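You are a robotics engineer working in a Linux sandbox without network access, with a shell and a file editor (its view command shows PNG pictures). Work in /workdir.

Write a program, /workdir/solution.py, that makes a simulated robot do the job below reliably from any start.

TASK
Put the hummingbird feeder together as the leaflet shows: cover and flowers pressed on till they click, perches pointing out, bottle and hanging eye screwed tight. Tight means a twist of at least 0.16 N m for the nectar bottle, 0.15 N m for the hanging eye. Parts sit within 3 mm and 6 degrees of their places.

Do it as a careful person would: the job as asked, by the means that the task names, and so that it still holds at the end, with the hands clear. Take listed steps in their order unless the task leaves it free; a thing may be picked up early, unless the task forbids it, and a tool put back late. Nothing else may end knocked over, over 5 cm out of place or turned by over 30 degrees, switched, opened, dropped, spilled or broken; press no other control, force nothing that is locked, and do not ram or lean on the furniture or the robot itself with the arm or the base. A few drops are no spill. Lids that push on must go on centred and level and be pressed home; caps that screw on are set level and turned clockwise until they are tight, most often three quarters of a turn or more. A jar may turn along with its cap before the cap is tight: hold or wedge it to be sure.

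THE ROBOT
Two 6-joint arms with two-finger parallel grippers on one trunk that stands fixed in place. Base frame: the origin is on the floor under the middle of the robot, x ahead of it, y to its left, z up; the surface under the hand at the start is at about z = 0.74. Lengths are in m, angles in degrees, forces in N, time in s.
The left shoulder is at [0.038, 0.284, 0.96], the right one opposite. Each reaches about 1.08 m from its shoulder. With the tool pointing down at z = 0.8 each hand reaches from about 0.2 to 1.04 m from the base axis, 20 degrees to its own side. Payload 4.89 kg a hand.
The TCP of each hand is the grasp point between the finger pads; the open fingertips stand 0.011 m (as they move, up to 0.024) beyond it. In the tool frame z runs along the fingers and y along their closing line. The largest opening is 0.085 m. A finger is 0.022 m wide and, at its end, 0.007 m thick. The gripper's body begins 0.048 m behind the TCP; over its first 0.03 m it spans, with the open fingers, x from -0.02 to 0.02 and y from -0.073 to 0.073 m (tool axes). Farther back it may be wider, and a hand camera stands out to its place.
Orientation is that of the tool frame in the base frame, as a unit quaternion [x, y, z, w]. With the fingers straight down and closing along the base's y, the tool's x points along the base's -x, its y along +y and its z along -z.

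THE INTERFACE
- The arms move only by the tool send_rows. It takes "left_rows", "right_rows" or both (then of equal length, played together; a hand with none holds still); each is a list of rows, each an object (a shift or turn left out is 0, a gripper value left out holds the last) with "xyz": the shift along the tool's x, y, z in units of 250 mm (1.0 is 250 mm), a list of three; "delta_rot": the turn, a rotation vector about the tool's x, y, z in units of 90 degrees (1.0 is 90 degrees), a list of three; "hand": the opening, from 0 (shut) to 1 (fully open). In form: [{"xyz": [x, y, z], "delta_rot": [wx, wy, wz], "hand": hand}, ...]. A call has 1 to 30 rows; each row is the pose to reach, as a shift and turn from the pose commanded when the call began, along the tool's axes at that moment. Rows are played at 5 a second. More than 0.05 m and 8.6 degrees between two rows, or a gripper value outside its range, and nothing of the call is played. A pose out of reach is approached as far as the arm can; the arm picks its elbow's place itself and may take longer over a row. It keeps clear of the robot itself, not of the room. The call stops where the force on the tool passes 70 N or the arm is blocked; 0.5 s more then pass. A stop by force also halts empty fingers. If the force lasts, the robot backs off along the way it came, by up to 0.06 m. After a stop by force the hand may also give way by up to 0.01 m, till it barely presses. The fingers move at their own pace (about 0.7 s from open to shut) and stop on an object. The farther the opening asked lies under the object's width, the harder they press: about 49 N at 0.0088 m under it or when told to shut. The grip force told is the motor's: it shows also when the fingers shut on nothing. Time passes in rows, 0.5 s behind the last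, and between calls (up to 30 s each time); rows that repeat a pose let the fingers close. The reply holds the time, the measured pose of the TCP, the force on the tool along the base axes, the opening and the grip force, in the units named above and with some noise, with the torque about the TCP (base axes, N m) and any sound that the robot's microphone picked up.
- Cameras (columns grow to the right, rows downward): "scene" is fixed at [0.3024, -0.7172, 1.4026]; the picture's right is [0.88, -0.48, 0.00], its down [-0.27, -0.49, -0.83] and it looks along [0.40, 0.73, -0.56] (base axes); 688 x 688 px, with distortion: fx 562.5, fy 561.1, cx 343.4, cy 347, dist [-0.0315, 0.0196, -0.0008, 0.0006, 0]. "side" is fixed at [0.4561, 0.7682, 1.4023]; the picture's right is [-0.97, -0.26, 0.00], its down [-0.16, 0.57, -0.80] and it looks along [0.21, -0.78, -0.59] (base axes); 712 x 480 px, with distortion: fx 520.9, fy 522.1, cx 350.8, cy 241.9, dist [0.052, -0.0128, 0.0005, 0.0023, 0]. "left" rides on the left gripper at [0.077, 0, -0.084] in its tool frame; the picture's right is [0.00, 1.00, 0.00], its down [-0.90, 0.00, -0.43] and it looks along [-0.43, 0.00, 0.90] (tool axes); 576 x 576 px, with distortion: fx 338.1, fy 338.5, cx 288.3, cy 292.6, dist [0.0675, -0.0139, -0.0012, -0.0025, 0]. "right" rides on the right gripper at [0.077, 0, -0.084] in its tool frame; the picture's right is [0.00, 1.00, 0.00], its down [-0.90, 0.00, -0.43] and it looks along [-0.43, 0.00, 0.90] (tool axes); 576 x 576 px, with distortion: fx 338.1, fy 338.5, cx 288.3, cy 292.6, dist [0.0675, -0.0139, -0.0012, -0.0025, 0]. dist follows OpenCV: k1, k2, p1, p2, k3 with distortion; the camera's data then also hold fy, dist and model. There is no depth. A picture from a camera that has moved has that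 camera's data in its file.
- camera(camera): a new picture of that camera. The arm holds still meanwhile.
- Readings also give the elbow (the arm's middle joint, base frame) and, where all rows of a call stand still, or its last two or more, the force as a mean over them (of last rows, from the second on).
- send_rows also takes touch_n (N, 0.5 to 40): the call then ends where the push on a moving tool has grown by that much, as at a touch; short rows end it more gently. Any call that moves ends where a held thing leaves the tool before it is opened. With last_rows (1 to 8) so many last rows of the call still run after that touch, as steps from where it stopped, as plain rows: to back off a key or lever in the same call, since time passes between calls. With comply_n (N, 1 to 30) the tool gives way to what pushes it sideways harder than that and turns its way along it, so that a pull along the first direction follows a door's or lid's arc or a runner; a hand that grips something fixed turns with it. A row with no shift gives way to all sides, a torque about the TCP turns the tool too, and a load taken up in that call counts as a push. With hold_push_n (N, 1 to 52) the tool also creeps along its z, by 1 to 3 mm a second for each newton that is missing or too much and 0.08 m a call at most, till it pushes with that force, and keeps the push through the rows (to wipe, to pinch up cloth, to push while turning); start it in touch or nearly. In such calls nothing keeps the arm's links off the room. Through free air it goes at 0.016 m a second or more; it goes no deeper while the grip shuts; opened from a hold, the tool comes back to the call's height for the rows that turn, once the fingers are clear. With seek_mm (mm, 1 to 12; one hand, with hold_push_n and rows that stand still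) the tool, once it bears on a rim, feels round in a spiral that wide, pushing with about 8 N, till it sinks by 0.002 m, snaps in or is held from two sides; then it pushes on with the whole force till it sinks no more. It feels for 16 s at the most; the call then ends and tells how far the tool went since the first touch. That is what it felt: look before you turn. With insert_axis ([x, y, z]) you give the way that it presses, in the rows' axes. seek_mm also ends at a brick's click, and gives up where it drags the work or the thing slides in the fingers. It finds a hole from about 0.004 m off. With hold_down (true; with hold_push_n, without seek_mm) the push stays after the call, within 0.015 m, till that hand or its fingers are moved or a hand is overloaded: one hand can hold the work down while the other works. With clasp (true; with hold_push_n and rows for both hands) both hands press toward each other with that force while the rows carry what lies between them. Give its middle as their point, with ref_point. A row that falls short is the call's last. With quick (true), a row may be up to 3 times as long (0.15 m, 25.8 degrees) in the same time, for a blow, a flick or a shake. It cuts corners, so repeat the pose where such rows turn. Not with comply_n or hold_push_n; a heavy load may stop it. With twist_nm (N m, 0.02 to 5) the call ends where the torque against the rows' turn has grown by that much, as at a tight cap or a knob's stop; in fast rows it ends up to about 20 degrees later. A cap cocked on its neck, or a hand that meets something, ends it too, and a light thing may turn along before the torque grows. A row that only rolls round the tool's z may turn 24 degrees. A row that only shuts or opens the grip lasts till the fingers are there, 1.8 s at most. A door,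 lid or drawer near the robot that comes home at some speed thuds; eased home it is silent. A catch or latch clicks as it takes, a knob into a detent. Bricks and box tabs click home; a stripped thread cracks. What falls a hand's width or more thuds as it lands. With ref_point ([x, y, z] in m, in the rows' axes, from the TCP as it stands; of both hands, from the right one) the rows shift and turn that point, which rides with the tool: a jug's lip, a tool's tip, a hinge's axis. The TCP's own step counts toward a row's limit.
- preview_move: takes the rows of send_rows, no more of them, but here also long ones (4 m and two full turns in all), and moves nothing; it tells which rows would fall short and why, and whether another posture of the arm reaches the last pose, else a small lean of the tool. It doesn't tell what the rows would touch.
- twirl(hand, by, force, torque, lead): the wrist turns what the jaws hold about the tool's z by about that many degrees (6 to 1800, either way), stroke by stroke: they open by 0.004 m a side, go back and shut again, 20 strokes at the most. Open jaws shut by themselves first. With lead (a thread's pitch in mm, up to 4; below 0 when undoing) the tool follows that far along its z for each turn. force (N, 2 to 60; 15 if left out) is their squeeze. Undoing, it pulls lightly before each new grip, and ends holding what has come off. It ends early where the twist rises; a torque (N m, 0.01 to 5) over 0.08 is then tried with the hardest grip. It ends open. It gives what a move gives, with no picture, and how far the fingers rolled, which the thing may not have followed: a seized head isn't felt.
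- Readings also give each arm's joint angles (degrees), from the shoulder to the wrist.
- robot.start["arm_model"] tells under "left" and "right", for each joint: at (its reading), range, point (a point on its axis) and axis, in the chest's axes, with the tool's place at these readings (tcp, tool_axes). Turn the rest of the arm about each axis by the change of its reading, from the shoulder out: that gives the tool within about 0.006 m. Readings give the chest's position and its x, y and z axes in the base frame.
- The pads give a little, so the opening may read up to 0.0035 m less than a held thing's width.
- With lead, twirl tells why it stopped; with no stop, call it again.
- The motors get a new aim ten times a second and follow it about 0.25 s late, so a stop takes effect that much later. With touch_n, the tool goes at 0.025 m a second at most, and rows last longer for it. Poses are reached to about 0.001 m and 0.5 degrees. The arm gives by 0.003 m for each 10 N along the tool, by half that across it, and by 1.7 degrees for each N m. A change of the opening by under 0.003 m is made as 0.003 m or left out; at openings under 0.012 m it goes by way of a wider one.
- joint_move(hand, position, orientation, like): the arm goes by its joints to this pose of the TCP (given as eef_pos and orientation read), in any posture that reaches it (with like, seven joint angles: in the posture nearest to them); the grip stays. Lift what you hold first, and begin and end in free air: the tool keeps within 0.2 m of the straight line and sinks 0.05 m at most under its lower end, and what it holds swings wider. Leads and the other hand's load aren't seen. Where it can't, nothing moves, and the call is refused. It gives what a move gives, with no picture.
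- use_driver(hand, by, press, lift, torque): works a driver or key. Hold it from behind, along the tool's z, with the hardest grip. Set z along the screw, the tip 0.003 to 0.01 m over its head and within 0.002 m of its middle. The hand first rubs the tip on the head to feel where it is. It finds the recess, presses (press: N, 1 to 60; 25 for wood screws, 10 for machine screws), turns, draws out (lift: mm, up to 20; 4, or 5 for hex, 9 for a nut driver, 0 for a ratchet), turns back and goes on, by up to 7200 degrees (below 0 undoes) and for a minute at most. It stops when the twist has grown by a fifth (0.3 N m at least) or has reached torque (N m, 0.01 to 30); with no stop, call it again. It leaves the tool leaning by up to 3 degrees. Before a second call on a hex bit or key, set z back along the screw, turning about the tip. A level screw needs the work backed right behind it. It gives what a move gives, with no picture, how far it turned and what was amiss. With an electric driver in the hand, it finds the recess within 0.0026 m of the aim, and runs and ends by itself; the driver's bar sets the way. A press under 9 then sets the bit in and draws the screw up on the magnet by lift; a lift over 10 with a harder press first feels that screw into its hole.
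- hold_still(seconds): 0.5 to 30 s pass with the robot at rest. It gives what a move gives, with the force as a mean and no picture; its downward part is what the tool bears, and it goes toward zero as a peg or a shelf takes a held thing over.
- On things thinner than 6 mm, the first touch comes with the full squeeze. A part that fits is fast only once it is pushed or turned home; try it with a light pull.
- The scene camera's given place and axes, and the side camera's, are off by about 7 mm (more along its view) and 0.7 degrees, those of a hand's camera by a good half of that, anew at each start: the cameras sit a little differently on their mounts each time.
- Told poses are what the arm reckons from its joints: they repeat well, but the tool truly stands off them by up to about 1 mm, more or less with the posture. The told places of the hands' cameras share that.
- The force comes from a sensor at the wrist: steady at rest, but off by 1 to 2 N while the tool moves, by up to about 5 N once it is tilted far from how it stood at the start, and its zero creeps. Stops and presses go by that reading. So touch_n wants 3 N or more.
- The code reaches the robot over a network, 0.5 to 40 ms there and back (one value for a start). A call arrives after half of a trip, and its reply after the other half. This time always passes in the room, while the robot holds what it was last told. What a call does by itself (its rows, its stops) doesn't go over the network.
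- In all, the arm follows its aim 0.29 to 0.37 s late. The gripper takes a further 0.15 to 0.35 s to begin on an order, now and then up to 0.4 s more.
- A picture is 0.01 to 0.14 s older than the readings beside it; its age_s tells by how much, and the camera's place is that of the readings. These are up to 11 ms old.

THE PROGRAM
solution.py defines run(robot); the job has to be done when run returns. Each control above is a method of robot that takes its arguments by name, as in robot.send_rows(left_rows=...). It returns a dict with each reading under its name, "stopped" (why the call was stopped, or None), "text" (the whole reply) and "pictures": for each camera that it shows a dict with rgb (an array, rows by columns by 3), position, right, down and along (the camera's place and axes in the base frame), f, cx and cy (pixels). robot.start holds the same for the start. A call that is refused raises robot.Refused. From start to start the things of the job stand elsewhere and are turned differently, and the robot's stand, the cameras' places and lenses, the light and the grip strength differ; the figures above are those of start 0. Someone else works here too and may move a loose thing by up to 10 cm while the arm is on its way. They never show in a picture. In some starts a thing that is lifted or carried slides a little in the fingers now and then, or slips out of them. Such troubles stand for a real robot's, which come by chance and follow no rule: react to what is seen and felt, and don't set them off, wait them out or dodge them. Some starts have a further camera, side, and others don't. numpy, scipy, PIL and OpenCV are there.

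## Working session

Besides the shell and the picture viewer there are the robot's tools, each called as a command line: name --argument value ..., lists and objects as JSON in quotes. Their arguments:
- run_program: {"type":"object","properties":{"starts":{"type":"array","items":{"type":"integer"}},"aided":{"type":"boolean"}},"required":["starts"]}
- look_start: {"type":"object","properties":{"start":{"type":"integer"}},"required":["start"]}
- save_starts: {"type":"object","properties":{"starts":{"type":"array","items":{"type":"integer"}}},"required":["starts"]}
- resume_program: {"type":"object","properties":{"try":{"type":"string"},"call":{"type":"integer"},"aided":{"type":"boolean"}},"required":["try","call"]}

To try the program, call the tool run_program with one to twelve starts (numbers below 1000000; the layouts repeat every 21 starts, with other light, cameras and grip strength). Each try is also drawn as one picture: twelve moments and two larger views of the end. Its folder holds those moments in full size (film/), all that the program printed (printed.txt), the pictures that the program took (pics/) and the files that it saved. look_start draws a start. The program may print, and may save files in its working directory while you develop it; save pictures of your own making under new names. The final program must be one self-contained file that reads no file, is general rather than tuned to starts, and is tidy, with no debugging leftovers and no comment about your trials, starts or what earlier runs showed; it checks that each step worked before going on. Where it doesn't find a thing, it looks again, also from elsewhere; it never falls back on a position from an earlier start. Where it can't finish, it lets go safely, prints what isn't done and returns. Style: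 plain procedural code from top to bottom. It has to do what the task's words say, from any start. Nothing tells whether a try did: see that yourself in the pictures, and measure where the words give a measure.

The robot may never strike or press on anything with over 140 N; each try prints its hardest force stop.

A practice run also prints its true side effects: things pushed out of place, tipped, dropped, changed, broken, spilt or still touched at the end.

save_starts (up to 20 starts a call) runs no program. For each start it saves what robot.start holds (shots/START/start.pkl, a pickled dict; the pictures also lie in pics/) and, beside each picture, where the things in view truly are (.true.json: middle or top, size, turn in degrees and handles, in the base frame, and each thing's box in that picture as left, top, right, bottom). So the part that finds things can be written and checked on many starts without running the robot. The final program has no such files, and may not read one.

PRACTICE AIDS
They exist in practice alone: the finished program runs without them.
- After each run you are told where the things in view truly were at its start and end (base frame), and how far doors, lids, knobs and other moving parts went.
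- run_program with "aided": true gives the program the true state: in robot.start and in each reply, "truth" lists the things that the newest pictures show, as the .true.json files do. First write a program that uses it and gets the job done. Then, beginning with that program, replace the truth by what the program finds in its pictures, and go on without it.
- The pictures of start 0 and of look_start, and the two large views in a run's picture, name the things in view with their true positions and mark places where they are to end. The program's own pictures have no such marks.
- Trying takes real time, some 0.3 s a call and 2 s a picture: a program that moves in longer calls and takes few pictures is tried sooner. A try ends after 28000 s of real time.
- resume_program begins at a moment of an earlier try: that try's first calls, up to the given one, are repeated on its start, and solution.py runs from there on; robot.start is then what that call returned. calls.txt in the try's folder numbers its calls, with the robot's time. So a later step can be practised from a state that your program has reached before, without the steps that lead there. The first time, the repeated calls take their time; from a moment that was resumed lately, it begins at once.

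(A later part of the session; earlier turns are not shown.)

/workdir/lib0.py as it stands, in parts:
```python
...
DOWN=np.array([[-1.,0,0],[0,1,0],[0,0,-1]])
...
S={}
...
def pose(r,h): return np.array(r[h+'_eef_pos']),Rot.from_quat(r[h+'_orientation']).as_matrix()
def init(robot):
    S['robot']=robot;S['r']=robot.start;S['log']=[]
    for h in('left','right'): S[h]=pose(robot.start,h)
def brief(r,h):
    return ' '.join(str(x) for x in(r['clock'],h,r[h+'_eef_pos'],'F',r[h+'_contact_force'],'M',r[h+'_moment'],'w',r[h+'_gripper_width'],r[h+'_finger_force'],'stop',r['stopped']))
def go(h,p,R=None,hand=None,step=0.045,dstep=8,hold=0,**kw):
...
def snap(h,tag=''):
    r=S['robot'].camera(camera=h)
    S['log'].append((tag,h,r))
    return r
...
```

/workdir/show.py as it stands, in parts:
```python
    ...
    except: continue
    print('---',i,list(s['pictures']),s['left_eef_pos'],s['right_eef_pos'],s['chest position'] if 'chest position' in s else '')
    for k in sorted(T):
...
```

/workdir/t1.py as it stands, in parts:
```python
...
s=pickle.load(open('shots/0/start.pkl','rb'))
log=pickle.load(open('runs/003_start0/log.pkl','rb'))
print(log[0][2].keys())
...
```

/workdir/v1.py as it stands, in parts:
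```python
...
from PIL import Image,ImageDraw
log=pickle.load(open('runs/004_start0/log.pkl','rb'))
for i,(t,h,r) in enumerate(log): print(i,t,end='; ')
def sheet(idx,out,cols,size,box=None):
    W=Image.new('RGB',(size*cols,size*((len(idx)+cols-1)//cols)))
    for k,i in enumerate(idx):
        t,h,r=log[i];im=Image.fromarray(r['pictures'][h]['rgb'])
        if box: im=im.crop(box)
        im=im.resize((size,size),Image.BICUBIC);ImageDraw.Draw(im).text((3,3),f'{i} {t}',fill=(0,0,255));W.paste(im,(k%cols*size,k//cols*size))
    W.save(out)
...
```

View /workdir/v/a.png

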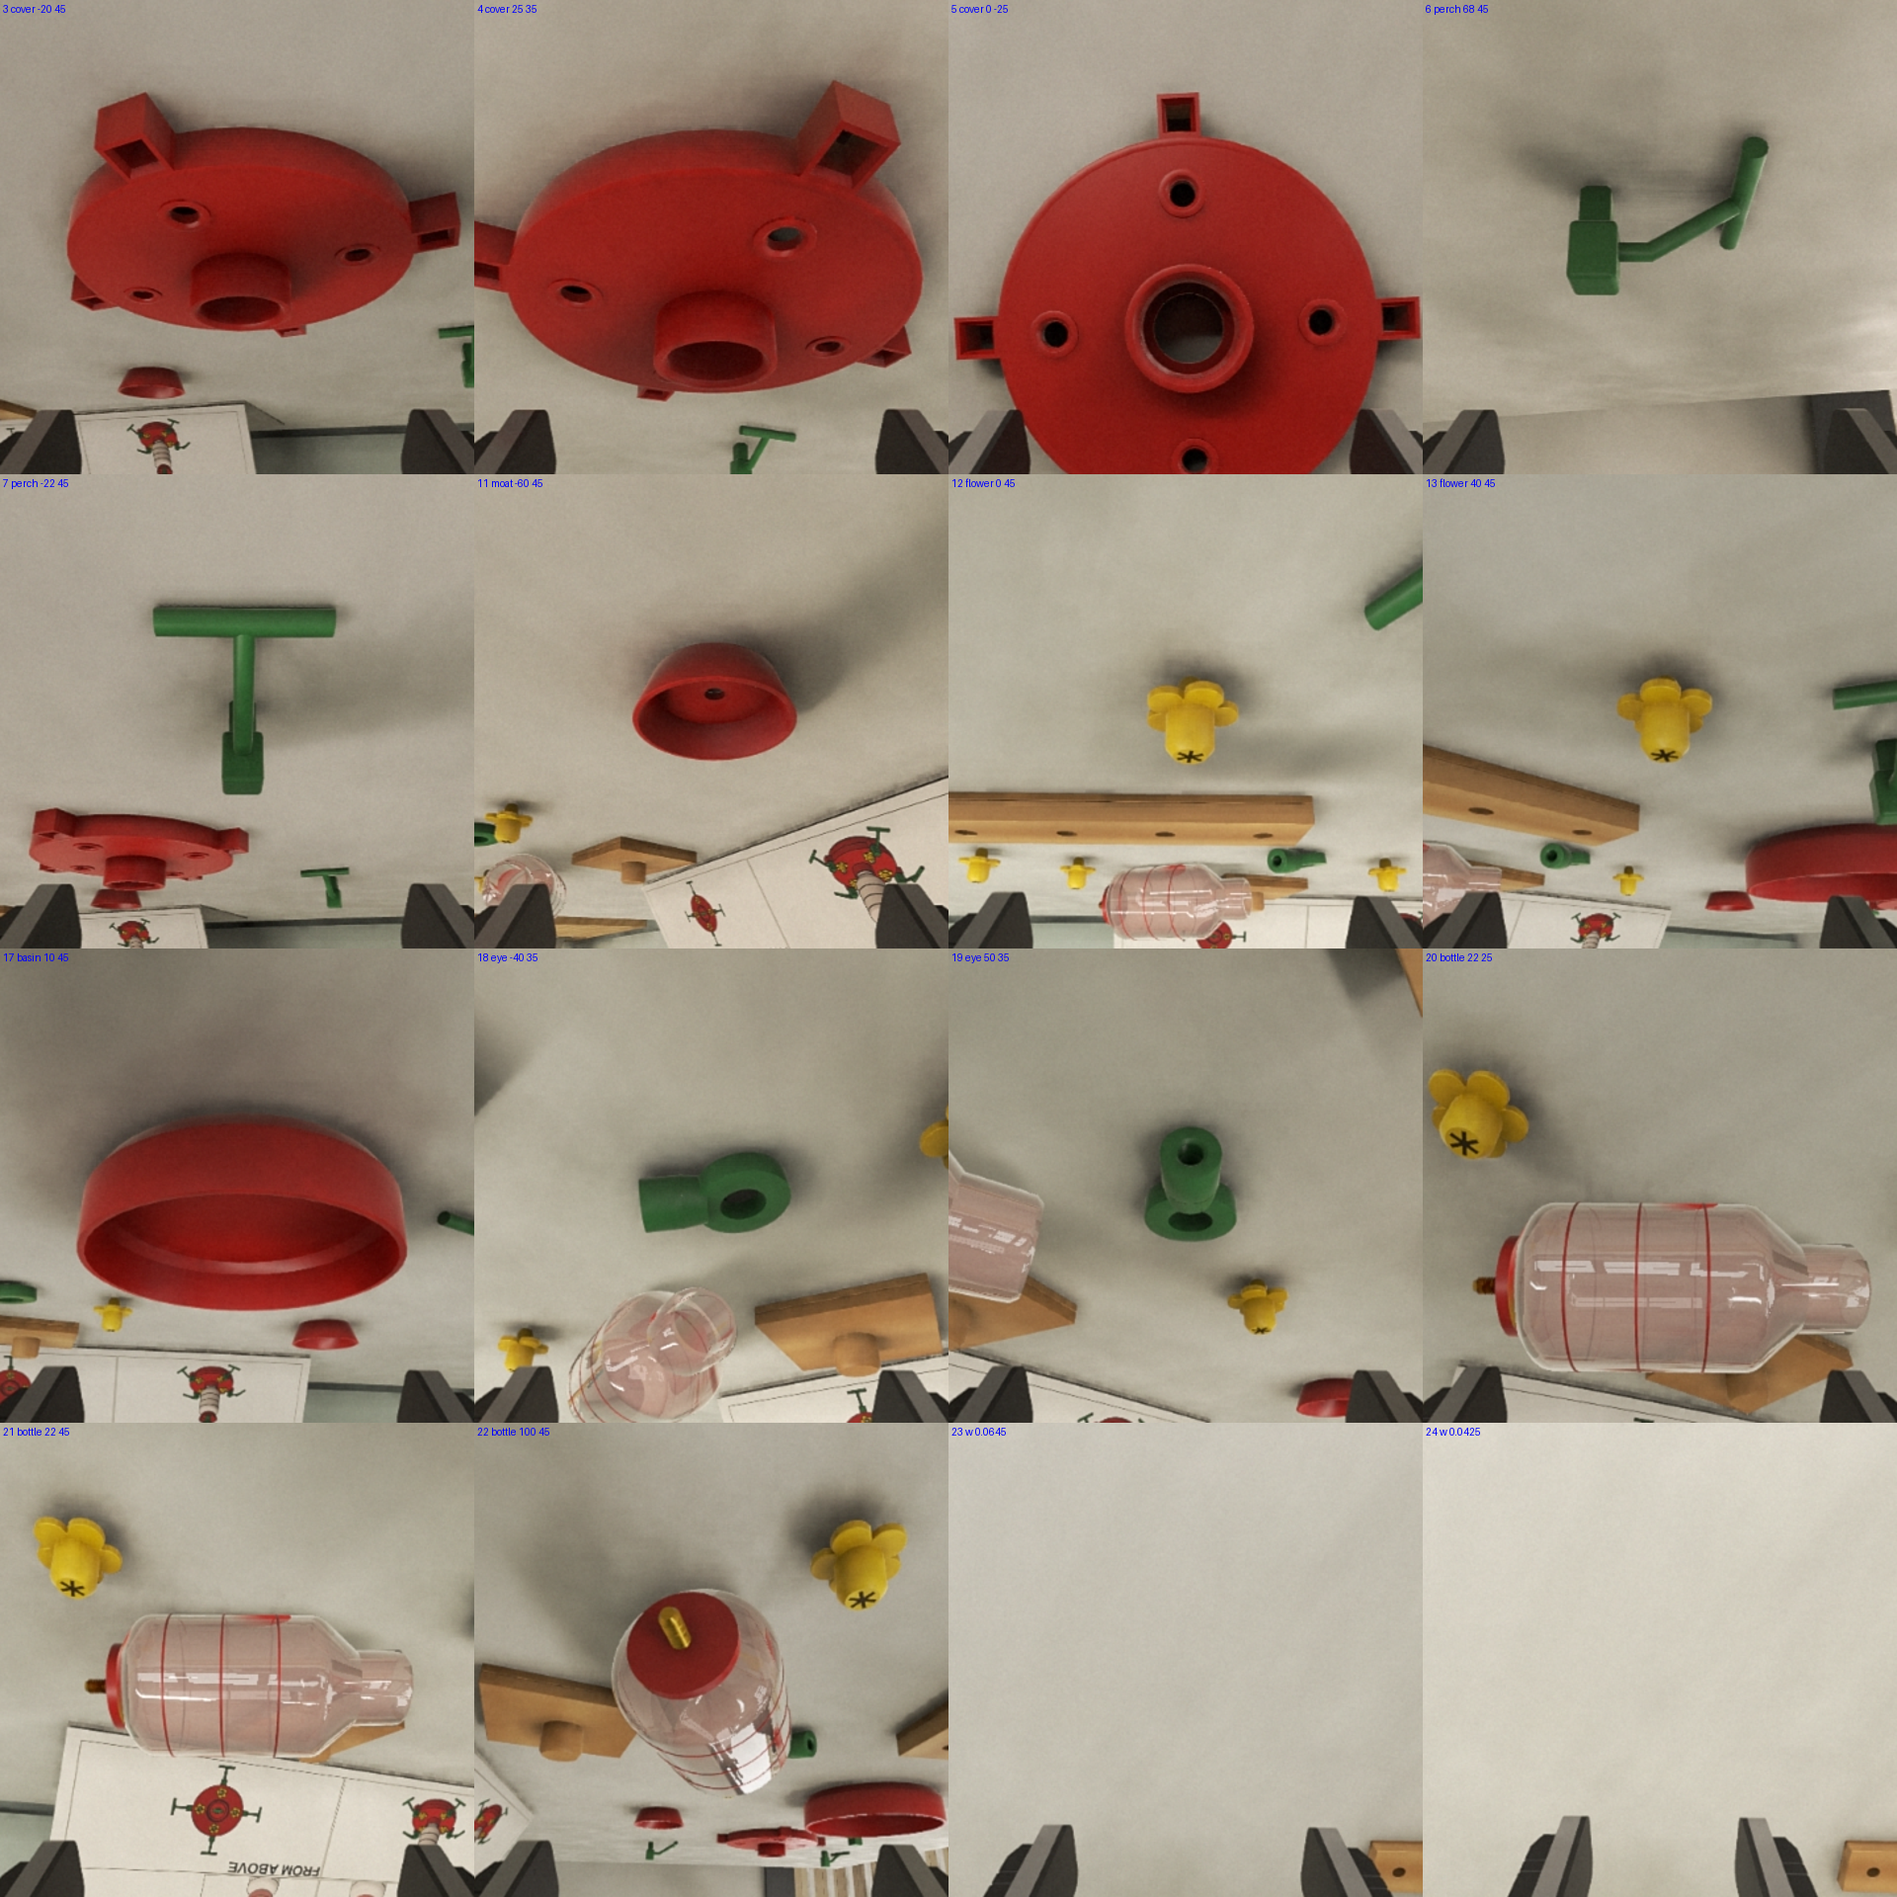

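```bash
cd /workdir; cat > vis0.py <<'E'
import numpy as np, cv2, pickle
from scipy.spatial.transform import Rotation as Rot
from scipy.ndimage import map_coordinates
from scipy.optimize import least_squares
def rv(v): return Rot.from_rotvec(v).as_matrix()
def rz(d): return Rot.from_euler('z',d,degrees=True).as_matrix()
def mkview(pic,hand):
    rgb=pic['rgb'].astype(np.float32)
    Rc=np.array([pic['right'],pic['down'],pic['along']]).T
    u,s,vt=np.linalg.svd(Rc);Rc=u@vt
    px=rgb[::4,::4].reshape(-1,3);mx=px.max(1);sat=(mx-px.min(1))/(mx+1)
    g=px[(sat<0.28)&(mx>90)]
    w=np.median(g/g.mean(1,keepdims=True),axis=0)
    rgb=rgb/w
    sm=cv2.GaussianBlur(rgb,(0,0),0.7);r,g,b=sm[...,0],sm[...,1],sm[...,2]
    M={}
    M['red']=((r-g)/(r+12)>0.36)&((g-b)/(r+12)<0.13)
    M['yellow']=((g-b)/(r+12)>0.42)&(g>0.66*r)&(r>0.95*g)
    M['green']=((g-np.maximum(r,b))/(g+12)>0.17)
    M['dark']=(sm.max(2)<75)&(sm.max(2)-sm.min(2)<14)
    K=np.array([[pic['f'],0,pic['cx']],[0,pic['fy'],pic['cy']],[0,0,1]])
    return dict(rgb=rgb,M=M,C=np.array(pic['position']),R=Rc,K=K,D=np.array(pic['dist'],float),hand=hand,f=pic['f'],raw=pic['rgb'])
def edges(v,col,fill=True,mask=None):
    m=(v['M'][col] if mask is None else mask).astype(np.uint8)
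    cs,_=cv2.findContours(m,cv2.RETR_EXTERNAL if fill else cv2.RETR_LIST,cv2.CHAIN_APPROX_NONE)
    cs=[c for c in cs if len(c)>20]
    if not cs: return np.zeros((0,2)),np.zeros((0,2))
    P=np.vstack(cs)[:,0].astype(float)
    s=cv2.GaussianBlur(m.astype(np.float32),(0,0),1.5)
    gx,gy=cv2.Sobel(s,cv2.CV_32F,1,0),cv2.Sobel(s,cv2.CV_32F,0,1)
    i=P.astype(int);N=-np.c_[gx[i[:,1],i[:,0]],gy[i[:,1],i[:,0]]];N/=np.linalg.norm(N,axis=1,keepdims=True)+1e-9
    t=np.arange(-2,3.01,0.5)
    Q=P[:,None]+t[None,:,None]*N[:,None]
    c=np.stack([map_coordinates(v['rgb'][...,k],[Q[...,1],Q[...,0]],order=1,mode='nearest') for k in range(3)],-1)
    a,b=c[:,0],c[:,-1];d=a-b
    al=np.clip(np.einsum('ntk,nk->nt',c-b[:,None],d)/((d*d).sum(1)[:,None]+1e-6),0,1)
    off=-2+0.5*(al.sum(1)-0.5)
    P=P+off[:,None]*N
    o=np.clip(np.round(Q[:,-1]).astype(int),0,m.shape[0]-1)
    ok=(P.min(1)>4)&(P.max(1)<m.shape[0]-5)&(m[o[:,1],o[:,0]]==0)&~v['M']['dark'][o[:,1],o[:,0]]
    P=P[ok]
    return cv2.undistortPoints(P[:,None],v['K'],v['D'])[:,0],P
def cam(v,cal): return v['C']+v['R']@cal[:3],v['R']@rv(cal[3:])
def proj(v,cal,X):
    C,R=cam(v,cal);Y=(X-C)@R;return Y[:,:2]/Y[:,2:]
def pix(v,n): return cv2.projectPoints(np.c_[n,np.ones(len(n))],np.zeros(3),np.zeros(3),v['K'],v['D'])[0][:,0]
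def hull(U): return cv2.convexHull((U*1000).astype(np.float32),returnPoints=False)[:,0]
def sd(v,cal,prims,E):
    out=[]
    for X in prims:
        U=proj(v,cal,X);H=U[hull(U)];e=np.roll(H,-1,0)-H
        L=np.linalg.norm(e,axis=1);k=L>1e-7
        n=(np.c_[e[:,1],-e[:,0]]/np.maximum(L,1e-12)[:,None])[k]
        out.append((E@n.T-(n*H[k]).sum(1)).max(1))
    return np.min(out,0)*v['f']
def lathe(prof,n=48,c=(0,0)):
    a=np.arange(n)*2*np.pi/n;k=2/(1+np.cos(np.pi/n))
    return np.vstack([np.c_[c[0]+k*r*np.cos(a),c[1]+k*r*np.sin(a),np.full(n,z)] for r,z in prof])
def box(x0,x1,y0,y1,z0,z1): return np.array([[x,y,z] for x in(x0,x1) for y in(y0,y1) for z in(z0,z1)],float)
def rod(a,b,r,n=16):
    a,b=np.array(a,float),np.array(b,float);L=np.linalg.norm(b-a)
    Q=Rot.align_vectors([(b-a)/L],[[0,0,1]])[0].as_matrix()
    return lathe([(r,0),(r,L)],n)@Q.T+a
def draw(v,cal,prims,P=None,sc=4,pad=10,size=None):
    Us=[pix(v,proj(v,cal,X)) for X in prims];A=np.vstack(Us)
    c=(A.min(0)+A.max(0))/2;h=(A.max(0)-A.min(0)).max()/2+pad
    size=size or int(2*h*sc);sc=size/2/h
    M=np.array([[sc,0,size/2-c[0]*sc],[0,sc,size/2-c[1]*sc]])
    im=cv2.warpAffine(v['raw'],M,(size,size),flags=cv2.INTER_CUBIC)
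    for U in Us:
        H=U[hull(U/1000)]@M[:,:2].T+M[:,2];cv2.polylines(im,[np.round(H*16).astype(np.int32)],True,(0,255,255),1,cv2.LINE_AA,4)
    if P is not None:
        for p in P@M[:,:2].T+M[:,2]:
            if 0<=p[0]<size-1 and 0<=p[1]<size-1: im[int(round(p[1])),int(round(p[0]))]=(0,0,255)
    return im
def save(ims,f,cols=4):
    ims=list(ims)+[ims[0]*0]*(-len(ims)%cols)
    cv2.imwrite(f,np.vstack([np.hstack(ims[i:i+cols]) for i in range(0,len(ims),cols)])[...,::-1])
E
cat > m1.py <<'E'
from vis0 import *
np.set_printoptions(precision=2,suppress=True,linewidth=150)
L3=pickle.load(open('runs/003_start0/log.pkl','rb'));L4=pickle.load(open('runs/004_start0/log.pkl','rb'))
def V(l): return mkview(l[2]['pictures'][l[1]],l[1])
def cover(s):
    R,H,ro,w,zt,rc,zc,ch,zb=s
    return [lathe([(R,0),(R,H-ch),(R-ch,H)],96),lathe([(rc,H),(rc,zc)])]+[box(55,ro,-w,w,zb,zt)@rz(90*k).T for k in range(4)]
def perch(s):
    bx,by,z0,z1,px,py,xb,rb,Lb,xe,ze,ra,zb,ch=s
    return [np.vstack([box(-bx+ch,bx-ch,-by+ch,by-ch,z0,z1),box(-bx,bx,-by+ch,by-ch,z0+ch,z1-ch),box(-bx+ch,bx-ch,-by,by,z0+ch,z1-ch)]),box(-px,px,-py,py,0,z0),rod([xb,-Lb,zb],[xb,Lb,zb],rb),rod([0,0,ze],[xe,0,ze],ra),rod([xe,0,ze],[xb,0,zb],ra)]
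def flower(s):
    rs,z0,z1,rp,cp,rk,zk,rt,zt=s
    return [lathe([(rs,0),(rs,z0)],24),lathe([(rk,z0),(rk,zk),(rt,zt)],24)]+[lathe([(rp,z0),(rp,z1)],20,(cp,0))@rz(72*k).T for k in range(5)]
def cup(s):
    r0,r1,z1,r2,z2=s
    return [lathe([(r0,0),(r1,z1),(r2,z2)],96)]
def eye(s):
    rs,zs,zc,R,t=s
    return [lathe([(rs,0),(rs,zs)],32),rod([0,-t,zc],[0,t,zc],R,40)]
def place(prims,p,base=np.eye(3)):
    R=rz(p[3])@Rot.from_euler('xy',p[4:6],degrees=True).as_matrix()@base
    return [(X@R.T+p[:3])/1000 for X in prims]
def solve(objs,cal0,freecal=True):
    # objs: (fn,s0,p0,free pose idx,col,views,base)
    x0=[*cal0]
    for o in objs: x0+=[*o[1],*np.array(o[2],float)[o[3]]]
    x0=np.array(x0,float)
    def unpack(x):
        cal=np.r_[x[:3]/1000,np.radians(x[3:6])];i=6;out=[]
        for o in objs:
            s=x[i:i+len(o[1])];i+=len(s);p=np.array(o[2],float);p[o[3]]=x[i:i+len(o[3])];i+=len(o[3]);out.append((s,p))
        return cal,out
    EE=[[edges(v,o[4]) for v in o[5]] for o in objs]
    x=x0
    for gate,sc in((25,4),(5,1),(2,.4)):
        cal,out=unpack(x)
        sel=[[E[np.abs(sd(v,cal,place(o[0](s),p,o[6]),E))<gate][::2] for v,(E,P) in zip(o[5],ee)] for o,ee,(s,p) in zip(objs,EE,out)]
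        def f(x):
            cal,out=unpack(x);r=[]
            for o,ss,(s,p) in zip(objs,sel,out):
                pr=place(o[0](s),p,o[6])
                r+=[sd(v,cal,pr,E) for v,E in zip(o[5],ss)]
            return np.r_[np.concatenate(r),0.1*(x-x0)[6:],(0.05 if freecal else 100)*(x-x0)[:6]]
        x=least_squares(f,x,loss='soft_l1',f_scale=sc,diff_step=None,max_nfev=12).x
    cal,out=unpack(x);print('cal',x[:6]);ims=[]
    for o,ss,ee,(s,p) in zip(objs,sel,EE,out):
        pr=place(o[0](s),p,o[6])
        print(o[0].__name__,s,p,np.array([np.std(sd(v,cal,pr,E)) for v,E in zip(o[5],ss)]))
        ims.append([draw(v,cal,pr,P,size=400) for v,(E,P) in zip(o[5],ee)])
    return x[:6],ims
if __name__=='__main__':
    I=np.eye(3)
    c,ims=solve([(cover,[63,12,77.5,7,14,19,28,1,0],[737,212,740,-87,0,0],[0,1,3],'red',[V(l) for l in L4[:6]],I),
      (perch,[6,6,11,29,4,4,39,3,20,13,14,2.5,3,1],[587+17*.927,345-17*.375,740,158,0,0],[0,1,3,5],'green',[V(l) for l in L4[6:11]],I),
      (cup,[20,26.5,15,27,16],[903,77,740,0,0,0],[0,1],'red',[V(l) for l in [L4[11]]+L3[-3:]],I)],np.zeros(6))
    A=[ims[0][3],ims[0][4],ims[1][0],ims[1][1],ims[1][2],ims[2][0]]
    from scipy.spatial.transform import Rotation
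    B=Rotation.from_euler('yz',[0,90],degrees=True).as_matrix();B=Rotation.from_euler('y',98,degrees=True).as_matrix()@B
    c,ims=solve([(flower,[4,8,10,4.5,8.5,6.5,19,4.5,22],[649,-230,740,84,0,0],[0,1,3],'yellow',[V(l) for l in L4[12:17]],I),
      (cup,[54,60,6,60,28],[715,-27,740,0,0,0],[0,1],'red',[V(l) for l in [L4[17]]+L3[14:17]],I),
      (eye,[8,18,29.5,14.5,4.5],[843-22*np.cos(np.radians(40)),-156-22*np.sin(np.radians(40)),749,50,0,0],[0,1,2,3,4,5],'green',[V(l) for l in L4[18:20]+L3[5:8]],B)],np.zeros(6))
    save(A+[ims[0][0],ims[0][2],ims[1][0],ims[2][0],ims[2][1],ims[2][3]],'v/a.png')
E
time python3 m1.py
```

```text
cal [-1.71  0.81  2.91 -0.23  0.28  0.03]
cover [63.08 11.67 76.9   6.93 11.77 18.9  27.69 -0.13 -0.05] [738.24 211.97 740.   -87.33   0.     0.  ] [0.23 0.34 0.51 0.41 0.51 0.4 ]
perch [ 5.67  5.76 11.92 27.86  3.46  3.9  38.02  2.91 19.84 14.31 18.24  2.44  3.52  0.92] [605.19 338.1  740.   157.97   0.     0.92] [0.6  0.41 0.39 0.25 0.35]
cup [19.06 26.67 15.07 25.93 16.17] [903.93  76.7  740.     0.     0.     0.  ] [0.75 0.51 0.33 0.38]
cal [-0.12 -2.31  0.06 -0.31 -0.5  -0.56]
flower [ 1.37  8.79 10.92  4.85  7.81  6.25 19.78  4.88 22.49] [ 648.79 -229.62  740.     84.23    0.      0.  ] [0.51 0.63 0.56 0.56 0.8 ]
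cup [51.34 59.02  7.27 59.73 28.12] [714.2  -26.77 740.     0.     0.     0.  ] [0.48 0.31 0.32 0.19]
eye [ 7.69 17.2  30.03 14.18  3.58] [ 828.41 -172.73  750.16   50.03   -0.03    0.13] [0.38 0.59 0.45 0.69 0.58]
real	0m12.146s
user	0m16.923s
sys	0m0.312s
```

View /workdir/v/a.png

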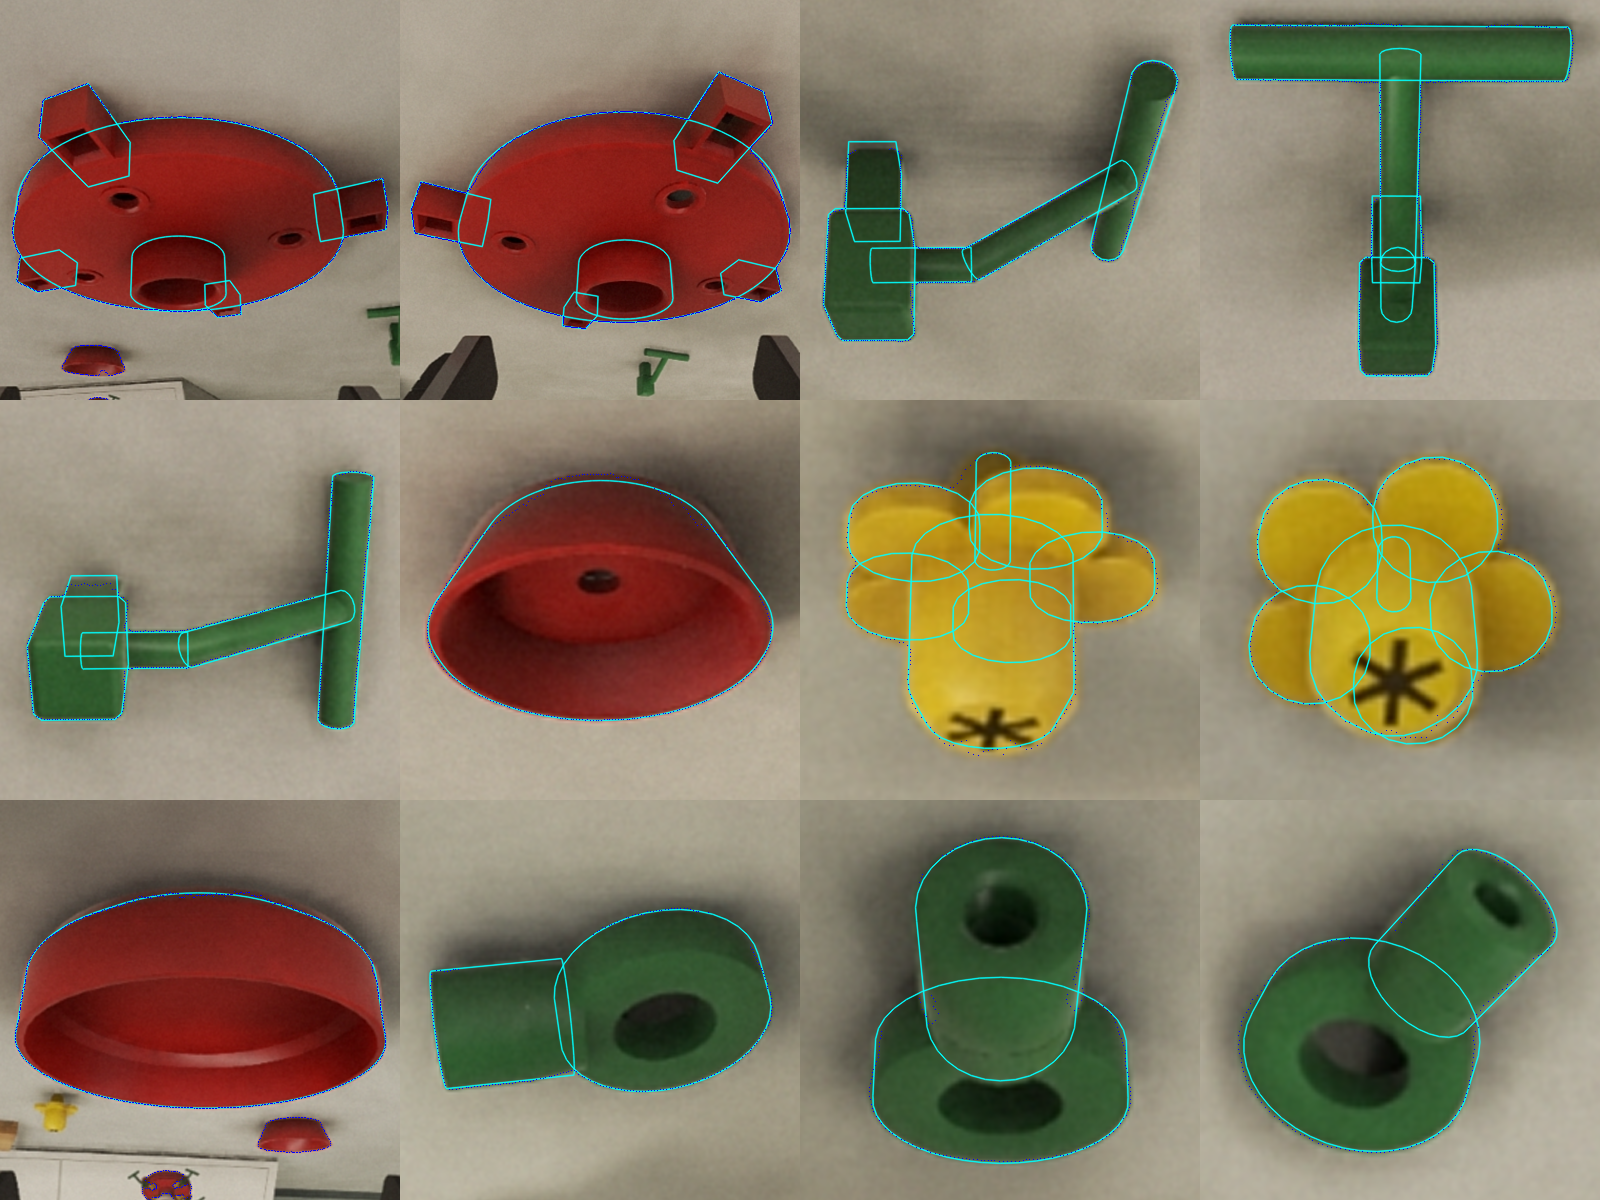

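```bash
cd /workdir; cat > m2.py <<'E'
from m1 import *
def rect(v,cal,o,ex,ey,xr,yr,sc,grid=5,gain=1):
    xs=np.arange(xr[0],xr[1],1/sc);ys=np.arange(yr[0],yr[1],1/sc)
    X=(np.array(o)+xs[None,:,None]*np.array(ex)+ys[:,None,None]*np.array(ey))/1000
    U=pix(v,proj(v,cal,X.reshape(-1,3))).reshape(len(ys),len(xs),2).astype(np.float32)
    im=cv2.remap(v['raw'],U[...,0],U[...,1],cv2.INTER_CUBIC)
    im=np.clip(255*(im/255.)**(1/gain),0,255).astype(np.uint8)
    for x in range(int(np.ceil(xr[0]/grid))*grid,int(xr[1]),grid):
        for y in range(int(np.ceil(yr[0]/grid))*grid,int(yr[1]),grid):
            cv2.circle(im,(int((x-xr[0])*sc),int((y-yr[0])*sc)),1,(0,255,255),-1)
        if x%10==0: cv2.putText(im,str(x),(int((x-xr[0])*sc)-8,12),0,0.4,(0,0,255))
    return im
if __name__=='__main__':
    cl=np.r_[np.array([-1.71,.81,2.91])/1000,np.radians([-.23,.28,.03])];cr=np.r_[np.array([-.12,-2.31,.06])/1000,np.radians([-.31,-.5,-.56])]
    v=V(L4[5]);ims=[]
    Q=rz(-87.33+270)
    a=rect(v,cl,[738.24,211.97,752],Q[:,0],Q[:,1],(25,85),(-15,15),12,gain=1.6)
    b=rect(v,cl,[738.24,211.97,768],Q[:,0],Q[:,1],(-30,30),(-15,15),12,gain=1.6)
    v=V(L4[20]);ax=rz(-68)[:,0];c=np.array([897,-245,768.]);d=c-1000*cam(v,cr)[0];e=np.cross(ax,d);e/=np.linalg.norm(e)
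    cc=rect(v,cr,c-63*ax,ax,e,(-8,136),(-34,34),10)
    cv2.imwrite('v/a.png',np.vstack([np.hstack([a,b]),cc])[...,::-1])
E
python3 m2.py
```

```text
(no output)
```

View /workdir/v/a.png

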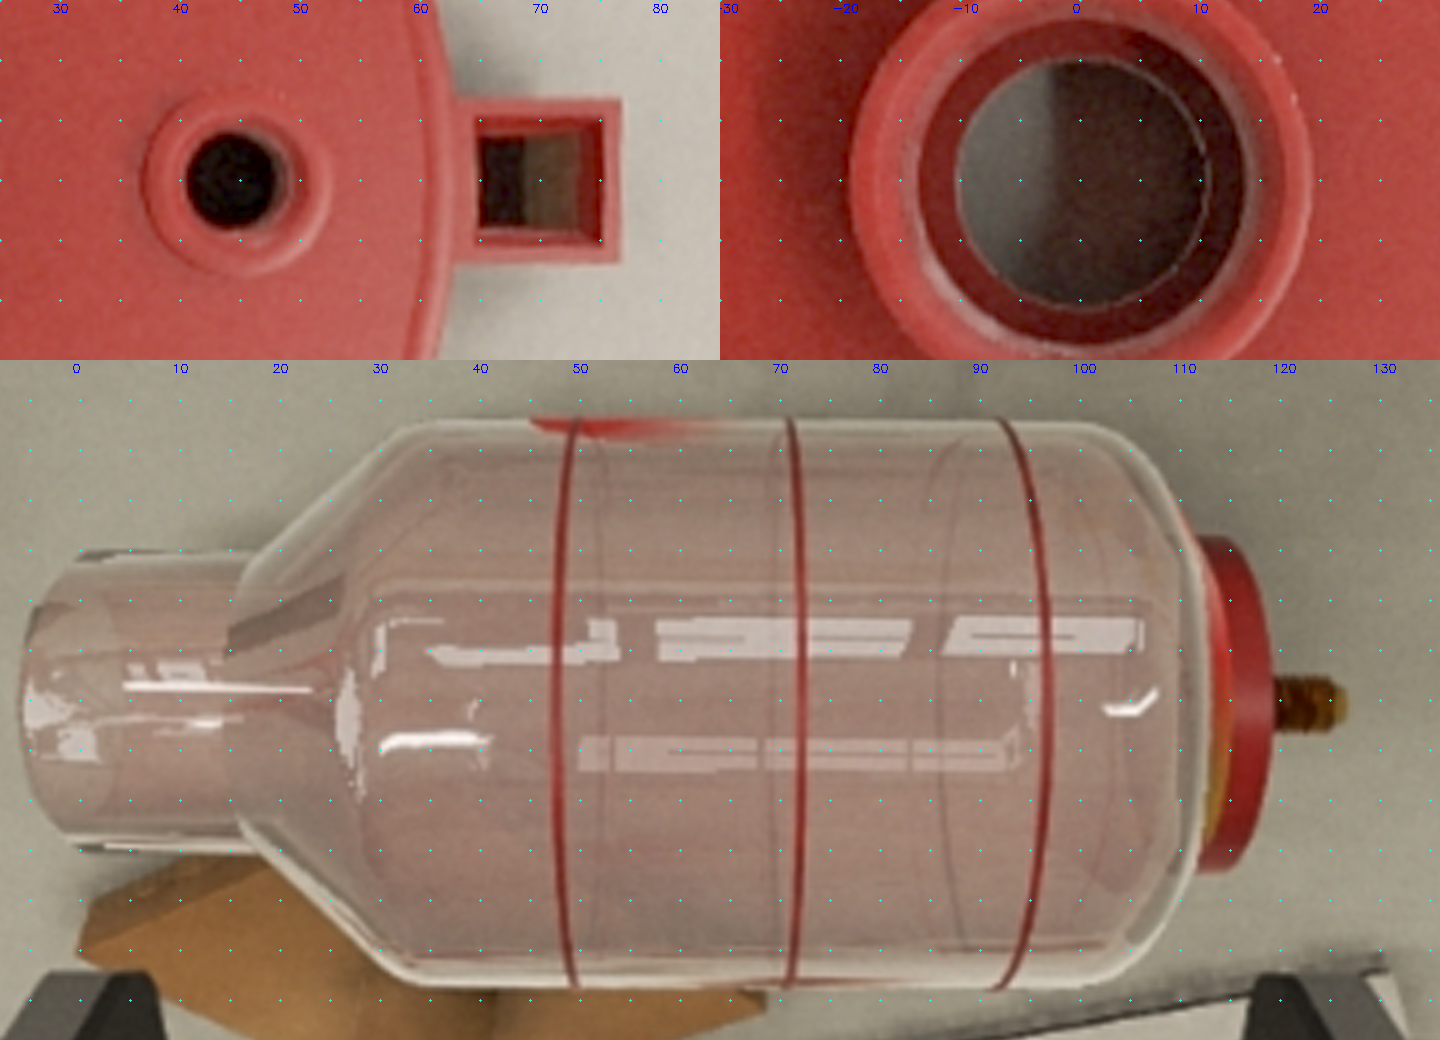

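```bash
cd /workdir; cat >> lib0.py <<'E'
def extra(r): return ' | '.join(l for l in r['text'].split('\n') if not l.startswith(('left_','right_','chest','clock','left joints','right joints')))
def rel(h,d,R=None,**kw):
    S[h]=pose(S['r'],h)
    r=go(h,S[h][0]+np.array(d),R,**kw);print('  rel',np.round(d,4),{k:v for k,v in kw.items()},brief(r,h),extra(r));return r
def to(h,p,R=None,fine=False,**kw):
    S[h]=pose(S['r'],h)
    if R is None:R=S[h][1]
    r=go(h,p,R,**kw)
    if fine:
        S[h]=pose(S['r'],h);r=go(h,p,R,hold=1)
    print('to',np.round(p,4),brief(r,h),extra(r));return r
def grip(h,w):
    r=S['robot'].send_rows(**{h+'_rows':[{'hand':float(np.clip(w/0.085,0,1))}]*3});S['r']=r;print('  grip',w,brief(r,h),extra(r));return r
def tip(w): return 0.011+np.sqrt(0.05715**2-(w/2-0.0053)**2)-0.0434
def push(h,F,n=5,**kw):
    r=S['robot'].send_rows(**{h+'_rows':[{}]*n},hold_push_n=F,**kw);S['r']=r;print('  push',F,kw,brief(r,h),extra(r));return r
def truth(name):
    for t in S['robot'].camera(camera='scene')['truth']:
        if name in t['name']: print('   T',t['name'],t['centre'],t['yaw'],t['tilt'],t['foot_top_z'])
E
cat > e3.py <<'E'
def run(robot):
    init(robot)
    h='left'
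    to('right',[0.55,-0.45,1.0],DOWN)
    for w in(0.085,0.056,0.03,0):
        to(h,[0.6,0.15,0.74+tip(w)+0.008],DOWN,hand=w/0.085,hold=3) if w==0.085 else (rel(h,[0,0,0.015]),grip(h,w),to(h,[0.6,0.15,0.74+tip(w)+0.008],DOWN))
        r=rel(h,[0,0,-0.012],step=0.001,touch_n=4);print('tip',w,tip(w),r['left_eef_pos'][2]-0.74,list(r.keys()) if w==0 else '')
    rel(h,[0,0,0.08],hand=0.06/0.085)
    zc=0.74+0.014+tip(0.038)
    to(h,[0.738,0.212,zc+0.03],DOWN,fine=True);to(h,[0.738,0.212,zc]);grip(h,0)
    to(h,[0.738,0.212,zc+0.06]);snap(h,'cover held')
    to(h,[0.7155,-0.027,zc+0.06]);to(h,[0.7155,-0.027,zc+0.033],fine=True);snap(h,'over')
    rel(h,[0,0,-0.02],step=0.001,touch_n=5)
    for F in(10,20,30,40,50): push(h,F)
    truth('cover');truth('basin')
    grip(h,0.06);rel(h,[0,0,0.06]);snap(h,'cover on');truth('cover')
    to(h,[0.6,0.3,0.95])
    h='right'
    zf=0.74+0.012+tip(0.013)
    to(h,[0.649,-0.23,zf+0.03],DOWN,hand=0.4,fine=True);to(h,[0.649,-0.23,zf]);grip(h,0)
    to(h,[0.649,-0.23,zf+0.07],hold=2);snap(h,'flower held')
    to(h,[0.7155-0.045,-0.027-0.0023,zf+0.07],hold=2);snap(h,'over')
    pickle.dump(S['log'],open('log.pkl','wb'))
E
cat lib0.py e3.py > solution.py
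```

```text
(no output)
```

run_program --starts '[0]' --aided true

```text
start 0: the program ran to its end; ended at 64 s after 47 calls; force stops 0; side effects: hf flower3 is still touched; picture: runs/005_start0/film.png
truly, at the start (base frame, m): nectar basin middle [0.715, -0.027, 0.754], turned 3.0 degrees; perch middle [0.617, -0.163, 0.754], turned -125.0 degrees; perch middle [0.692, 0.08, 0.754], turned -19.0 degrees; perch middle [0.587, 0.345, 0.754], turned 158.0 degrees; perch middle [0.886, 0.312, 0.754], turned 180.0 degrees; ant moat middle [0.903, 0.077, 0.748], turned 119.0 degrees; feeder cover middle [0.737, 0.212, 0.754], turned -87.0 degrees; feeding flower middle [0.861, -0.089, 0.751], turned 107.0 degrees; feeding flower middle [0.869, -0.311, 0.751], turned 94.0 degrees; feeding flower middle [0.843, -0.37, 0.751], turned 21.0 degrees; feeding flower middle [0.649, -0.23, 0.751], turned 84.0 degrees; nectar bottle middle [0.897, -0.245, 0.768], turned -68.0 degrees; hanging eye middle [0.843, -0.156, 0.747], turned 140.0 degrees; flower holder middle [0.755, -0.265, 0.747], turned -90.0 degrees
truly, at the end (base frame, m): nectar basin middle [0.716, -0.027, 0.754], turned 3.0 degrees; perch middle [0.617, -0.163, 0.754], turned -125.0 degrees; perch middle [0.692, 0.08, 0.754], turned -19.0 degrees; perch middle [0.587, 0.345, 0.754], turned 158.0 degrees; perch middle [0.886, 0.312, 0.754], turned 180.0 degrees; ant moat middle [0.903, 0.077, 0.748], turned 119.0 degrees; feeder cover middle [0.716, -0.027, 0.773], turned -87.0 degrees; feeding flower middle [0.861, -0.089, 0.751], turned 107.0 degrees; feeding flower middle [0.869, -0.311, 0.751], turned 94.0 degrees; feeding flower middle [0.843, -0.37, 0.751],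 turned 21.0 degrees; feeding flower middle [0.672, -0.029, 0.82], turned 84.0 degrees; nectar bottle middle [0.897, -0.245, 0.768], turned -68.0 degrees; hanging eye middle [0.843, -0.156, 0.747], turned 140.0 degrees; flower holder middle [0.755, -0.265, 0.747], turned -90.0 degrees; bottle holder middle [0.968, -0.17, 0.753], turned -103.0 degrees
40.5 left [0.7153, -0.0267, 0.7978] F [-0.1, 0.2, 0.2] M [-0.03, -0.02, 0.0] w 0.0387 49.3 stop stopped in row 14 (left hand): the force on the tool changed by as much as was asked; the commanded pose now lies on the row's line, as far along as the tool got
  rel [ 0.    0.   -0.02] {'step': 0.001, 'touch_n': 5} 40.5 left [0.7153, -0.0267, 0.7978] F [-0.1, 0.2, 0.2] M [-0.03, -0.02, 0.0] w 0.0387 49.3 stop stopped in row 14 (left hand): the force on the tool changed by as much as was asked; the commanded pose now lies on the row's line, as far along as the tool got stopped in row 14 (left hand): the force on the tool changed by as much as was asked; the commanded pose now lies on the row's line, as far along as the tool got
  push 10 {} 42.1 left [0.7158, -0.027, 0.7977] F [-0.6, 0.5, 9.2] M [0.03, 0.09, 0.02] w 0.0387 48.9 stop None 
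  push 20 {} 43.8 left [0.7159, -0.0271, 0.7974] F [-2.2, 1.3, 18.8] M [0.08, 0.15, 0.01] w 0.0387 49.1 stop None 
  push 30 {} 45.4 left [0.7159, -0.027, 0.7963] F [-6.0, 3.0, 29.3] M [0.12, 0.04, -0.03] w 0.0387 49.2 stop None heard: snap
  push 40 {} 47.0 left [0.7162, -0.0272, 0.7938] F [-7.6, 4.4, 38.9] M [0.17, 0.24, -0.06] w 0.0387 48.6 stop None 
  push 50 {} 48.6 left [0.7162, -0.0272, 0.7937] F [-10.2, 5.9, 48.4] M [0.23, 0.35, -0.06] w 0.0387 48.3 stop None 
   T feeder cover [0.715, -0.027, 0.773] -87.0 0 [0.759, 0.787]
   T nectar basin [0.715, -0.027, 0.754] 3.0 0 [0.74, 0.768]
  grip 0.06 51.3 left [0.7169, -0.0273, 0.7939] F [0.0, 0.2, -0.5] M [-0.03, 0.0, 0.01] w 0.0601 0.1 stop None 
  rel [0.   0.   0.06] {} 52.3 left [0.7155, -0.0268, 0.8283] F [-1.0, -1.1, -0.9] M [0.15, -0.14, -0.01] w 0.0601 0.1 stop None 
   T feeder cover [0.716, -0.027, 0.773] -87.0 0 [0.759, 0.787]
to [0.6  0.3  0.95] 54.8 left [0.5991, 0.2999, 0.9493] F [0.0, -0.5, -0.2] M [0.09, 0.0, 0.0] w 0.0601 0.0 stop None 
to [ 0.649  -0.23    0.8067] 58.0 right [0.6492, -0.2303, 0.8059] F [-0.1, 0.0, 0.4] M [0.0, -0.01, -0.01] w 0.0344 0.0 stop None 
to [ 0.649  -0.23    0.7767] 58.8 right [0.6491, -0.23, 0.7772] F [0.0, 0.2, 0.4] M [-0.02, 0.01, 0.02] w 0.0344 0.1 stop None 
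  grip 0 60.7 right [0.6488, -0.23, 0.7777] F [-0.3, 0.3, 0.6] M [-0.07, -0.06, 0.0] w 0.0127 48.7 stop None 
to [ 0.649  -0.23    0.8467] 62.1 right [0.6489, -0.2305, 0.8463] F [-0.3, 0.0, 0.2] M [0.0, -0.04, 0.0] w 0.0127 49.3 stop None 
to [ 0.6705 -0.0293  0.8467] 64.2 right [0.6715, -0.0289, 0.8467] F [0.2, 0.0, -0.2] M [-0.01, 0.01, 0.0] w 0.0127 48.5 stop None
```

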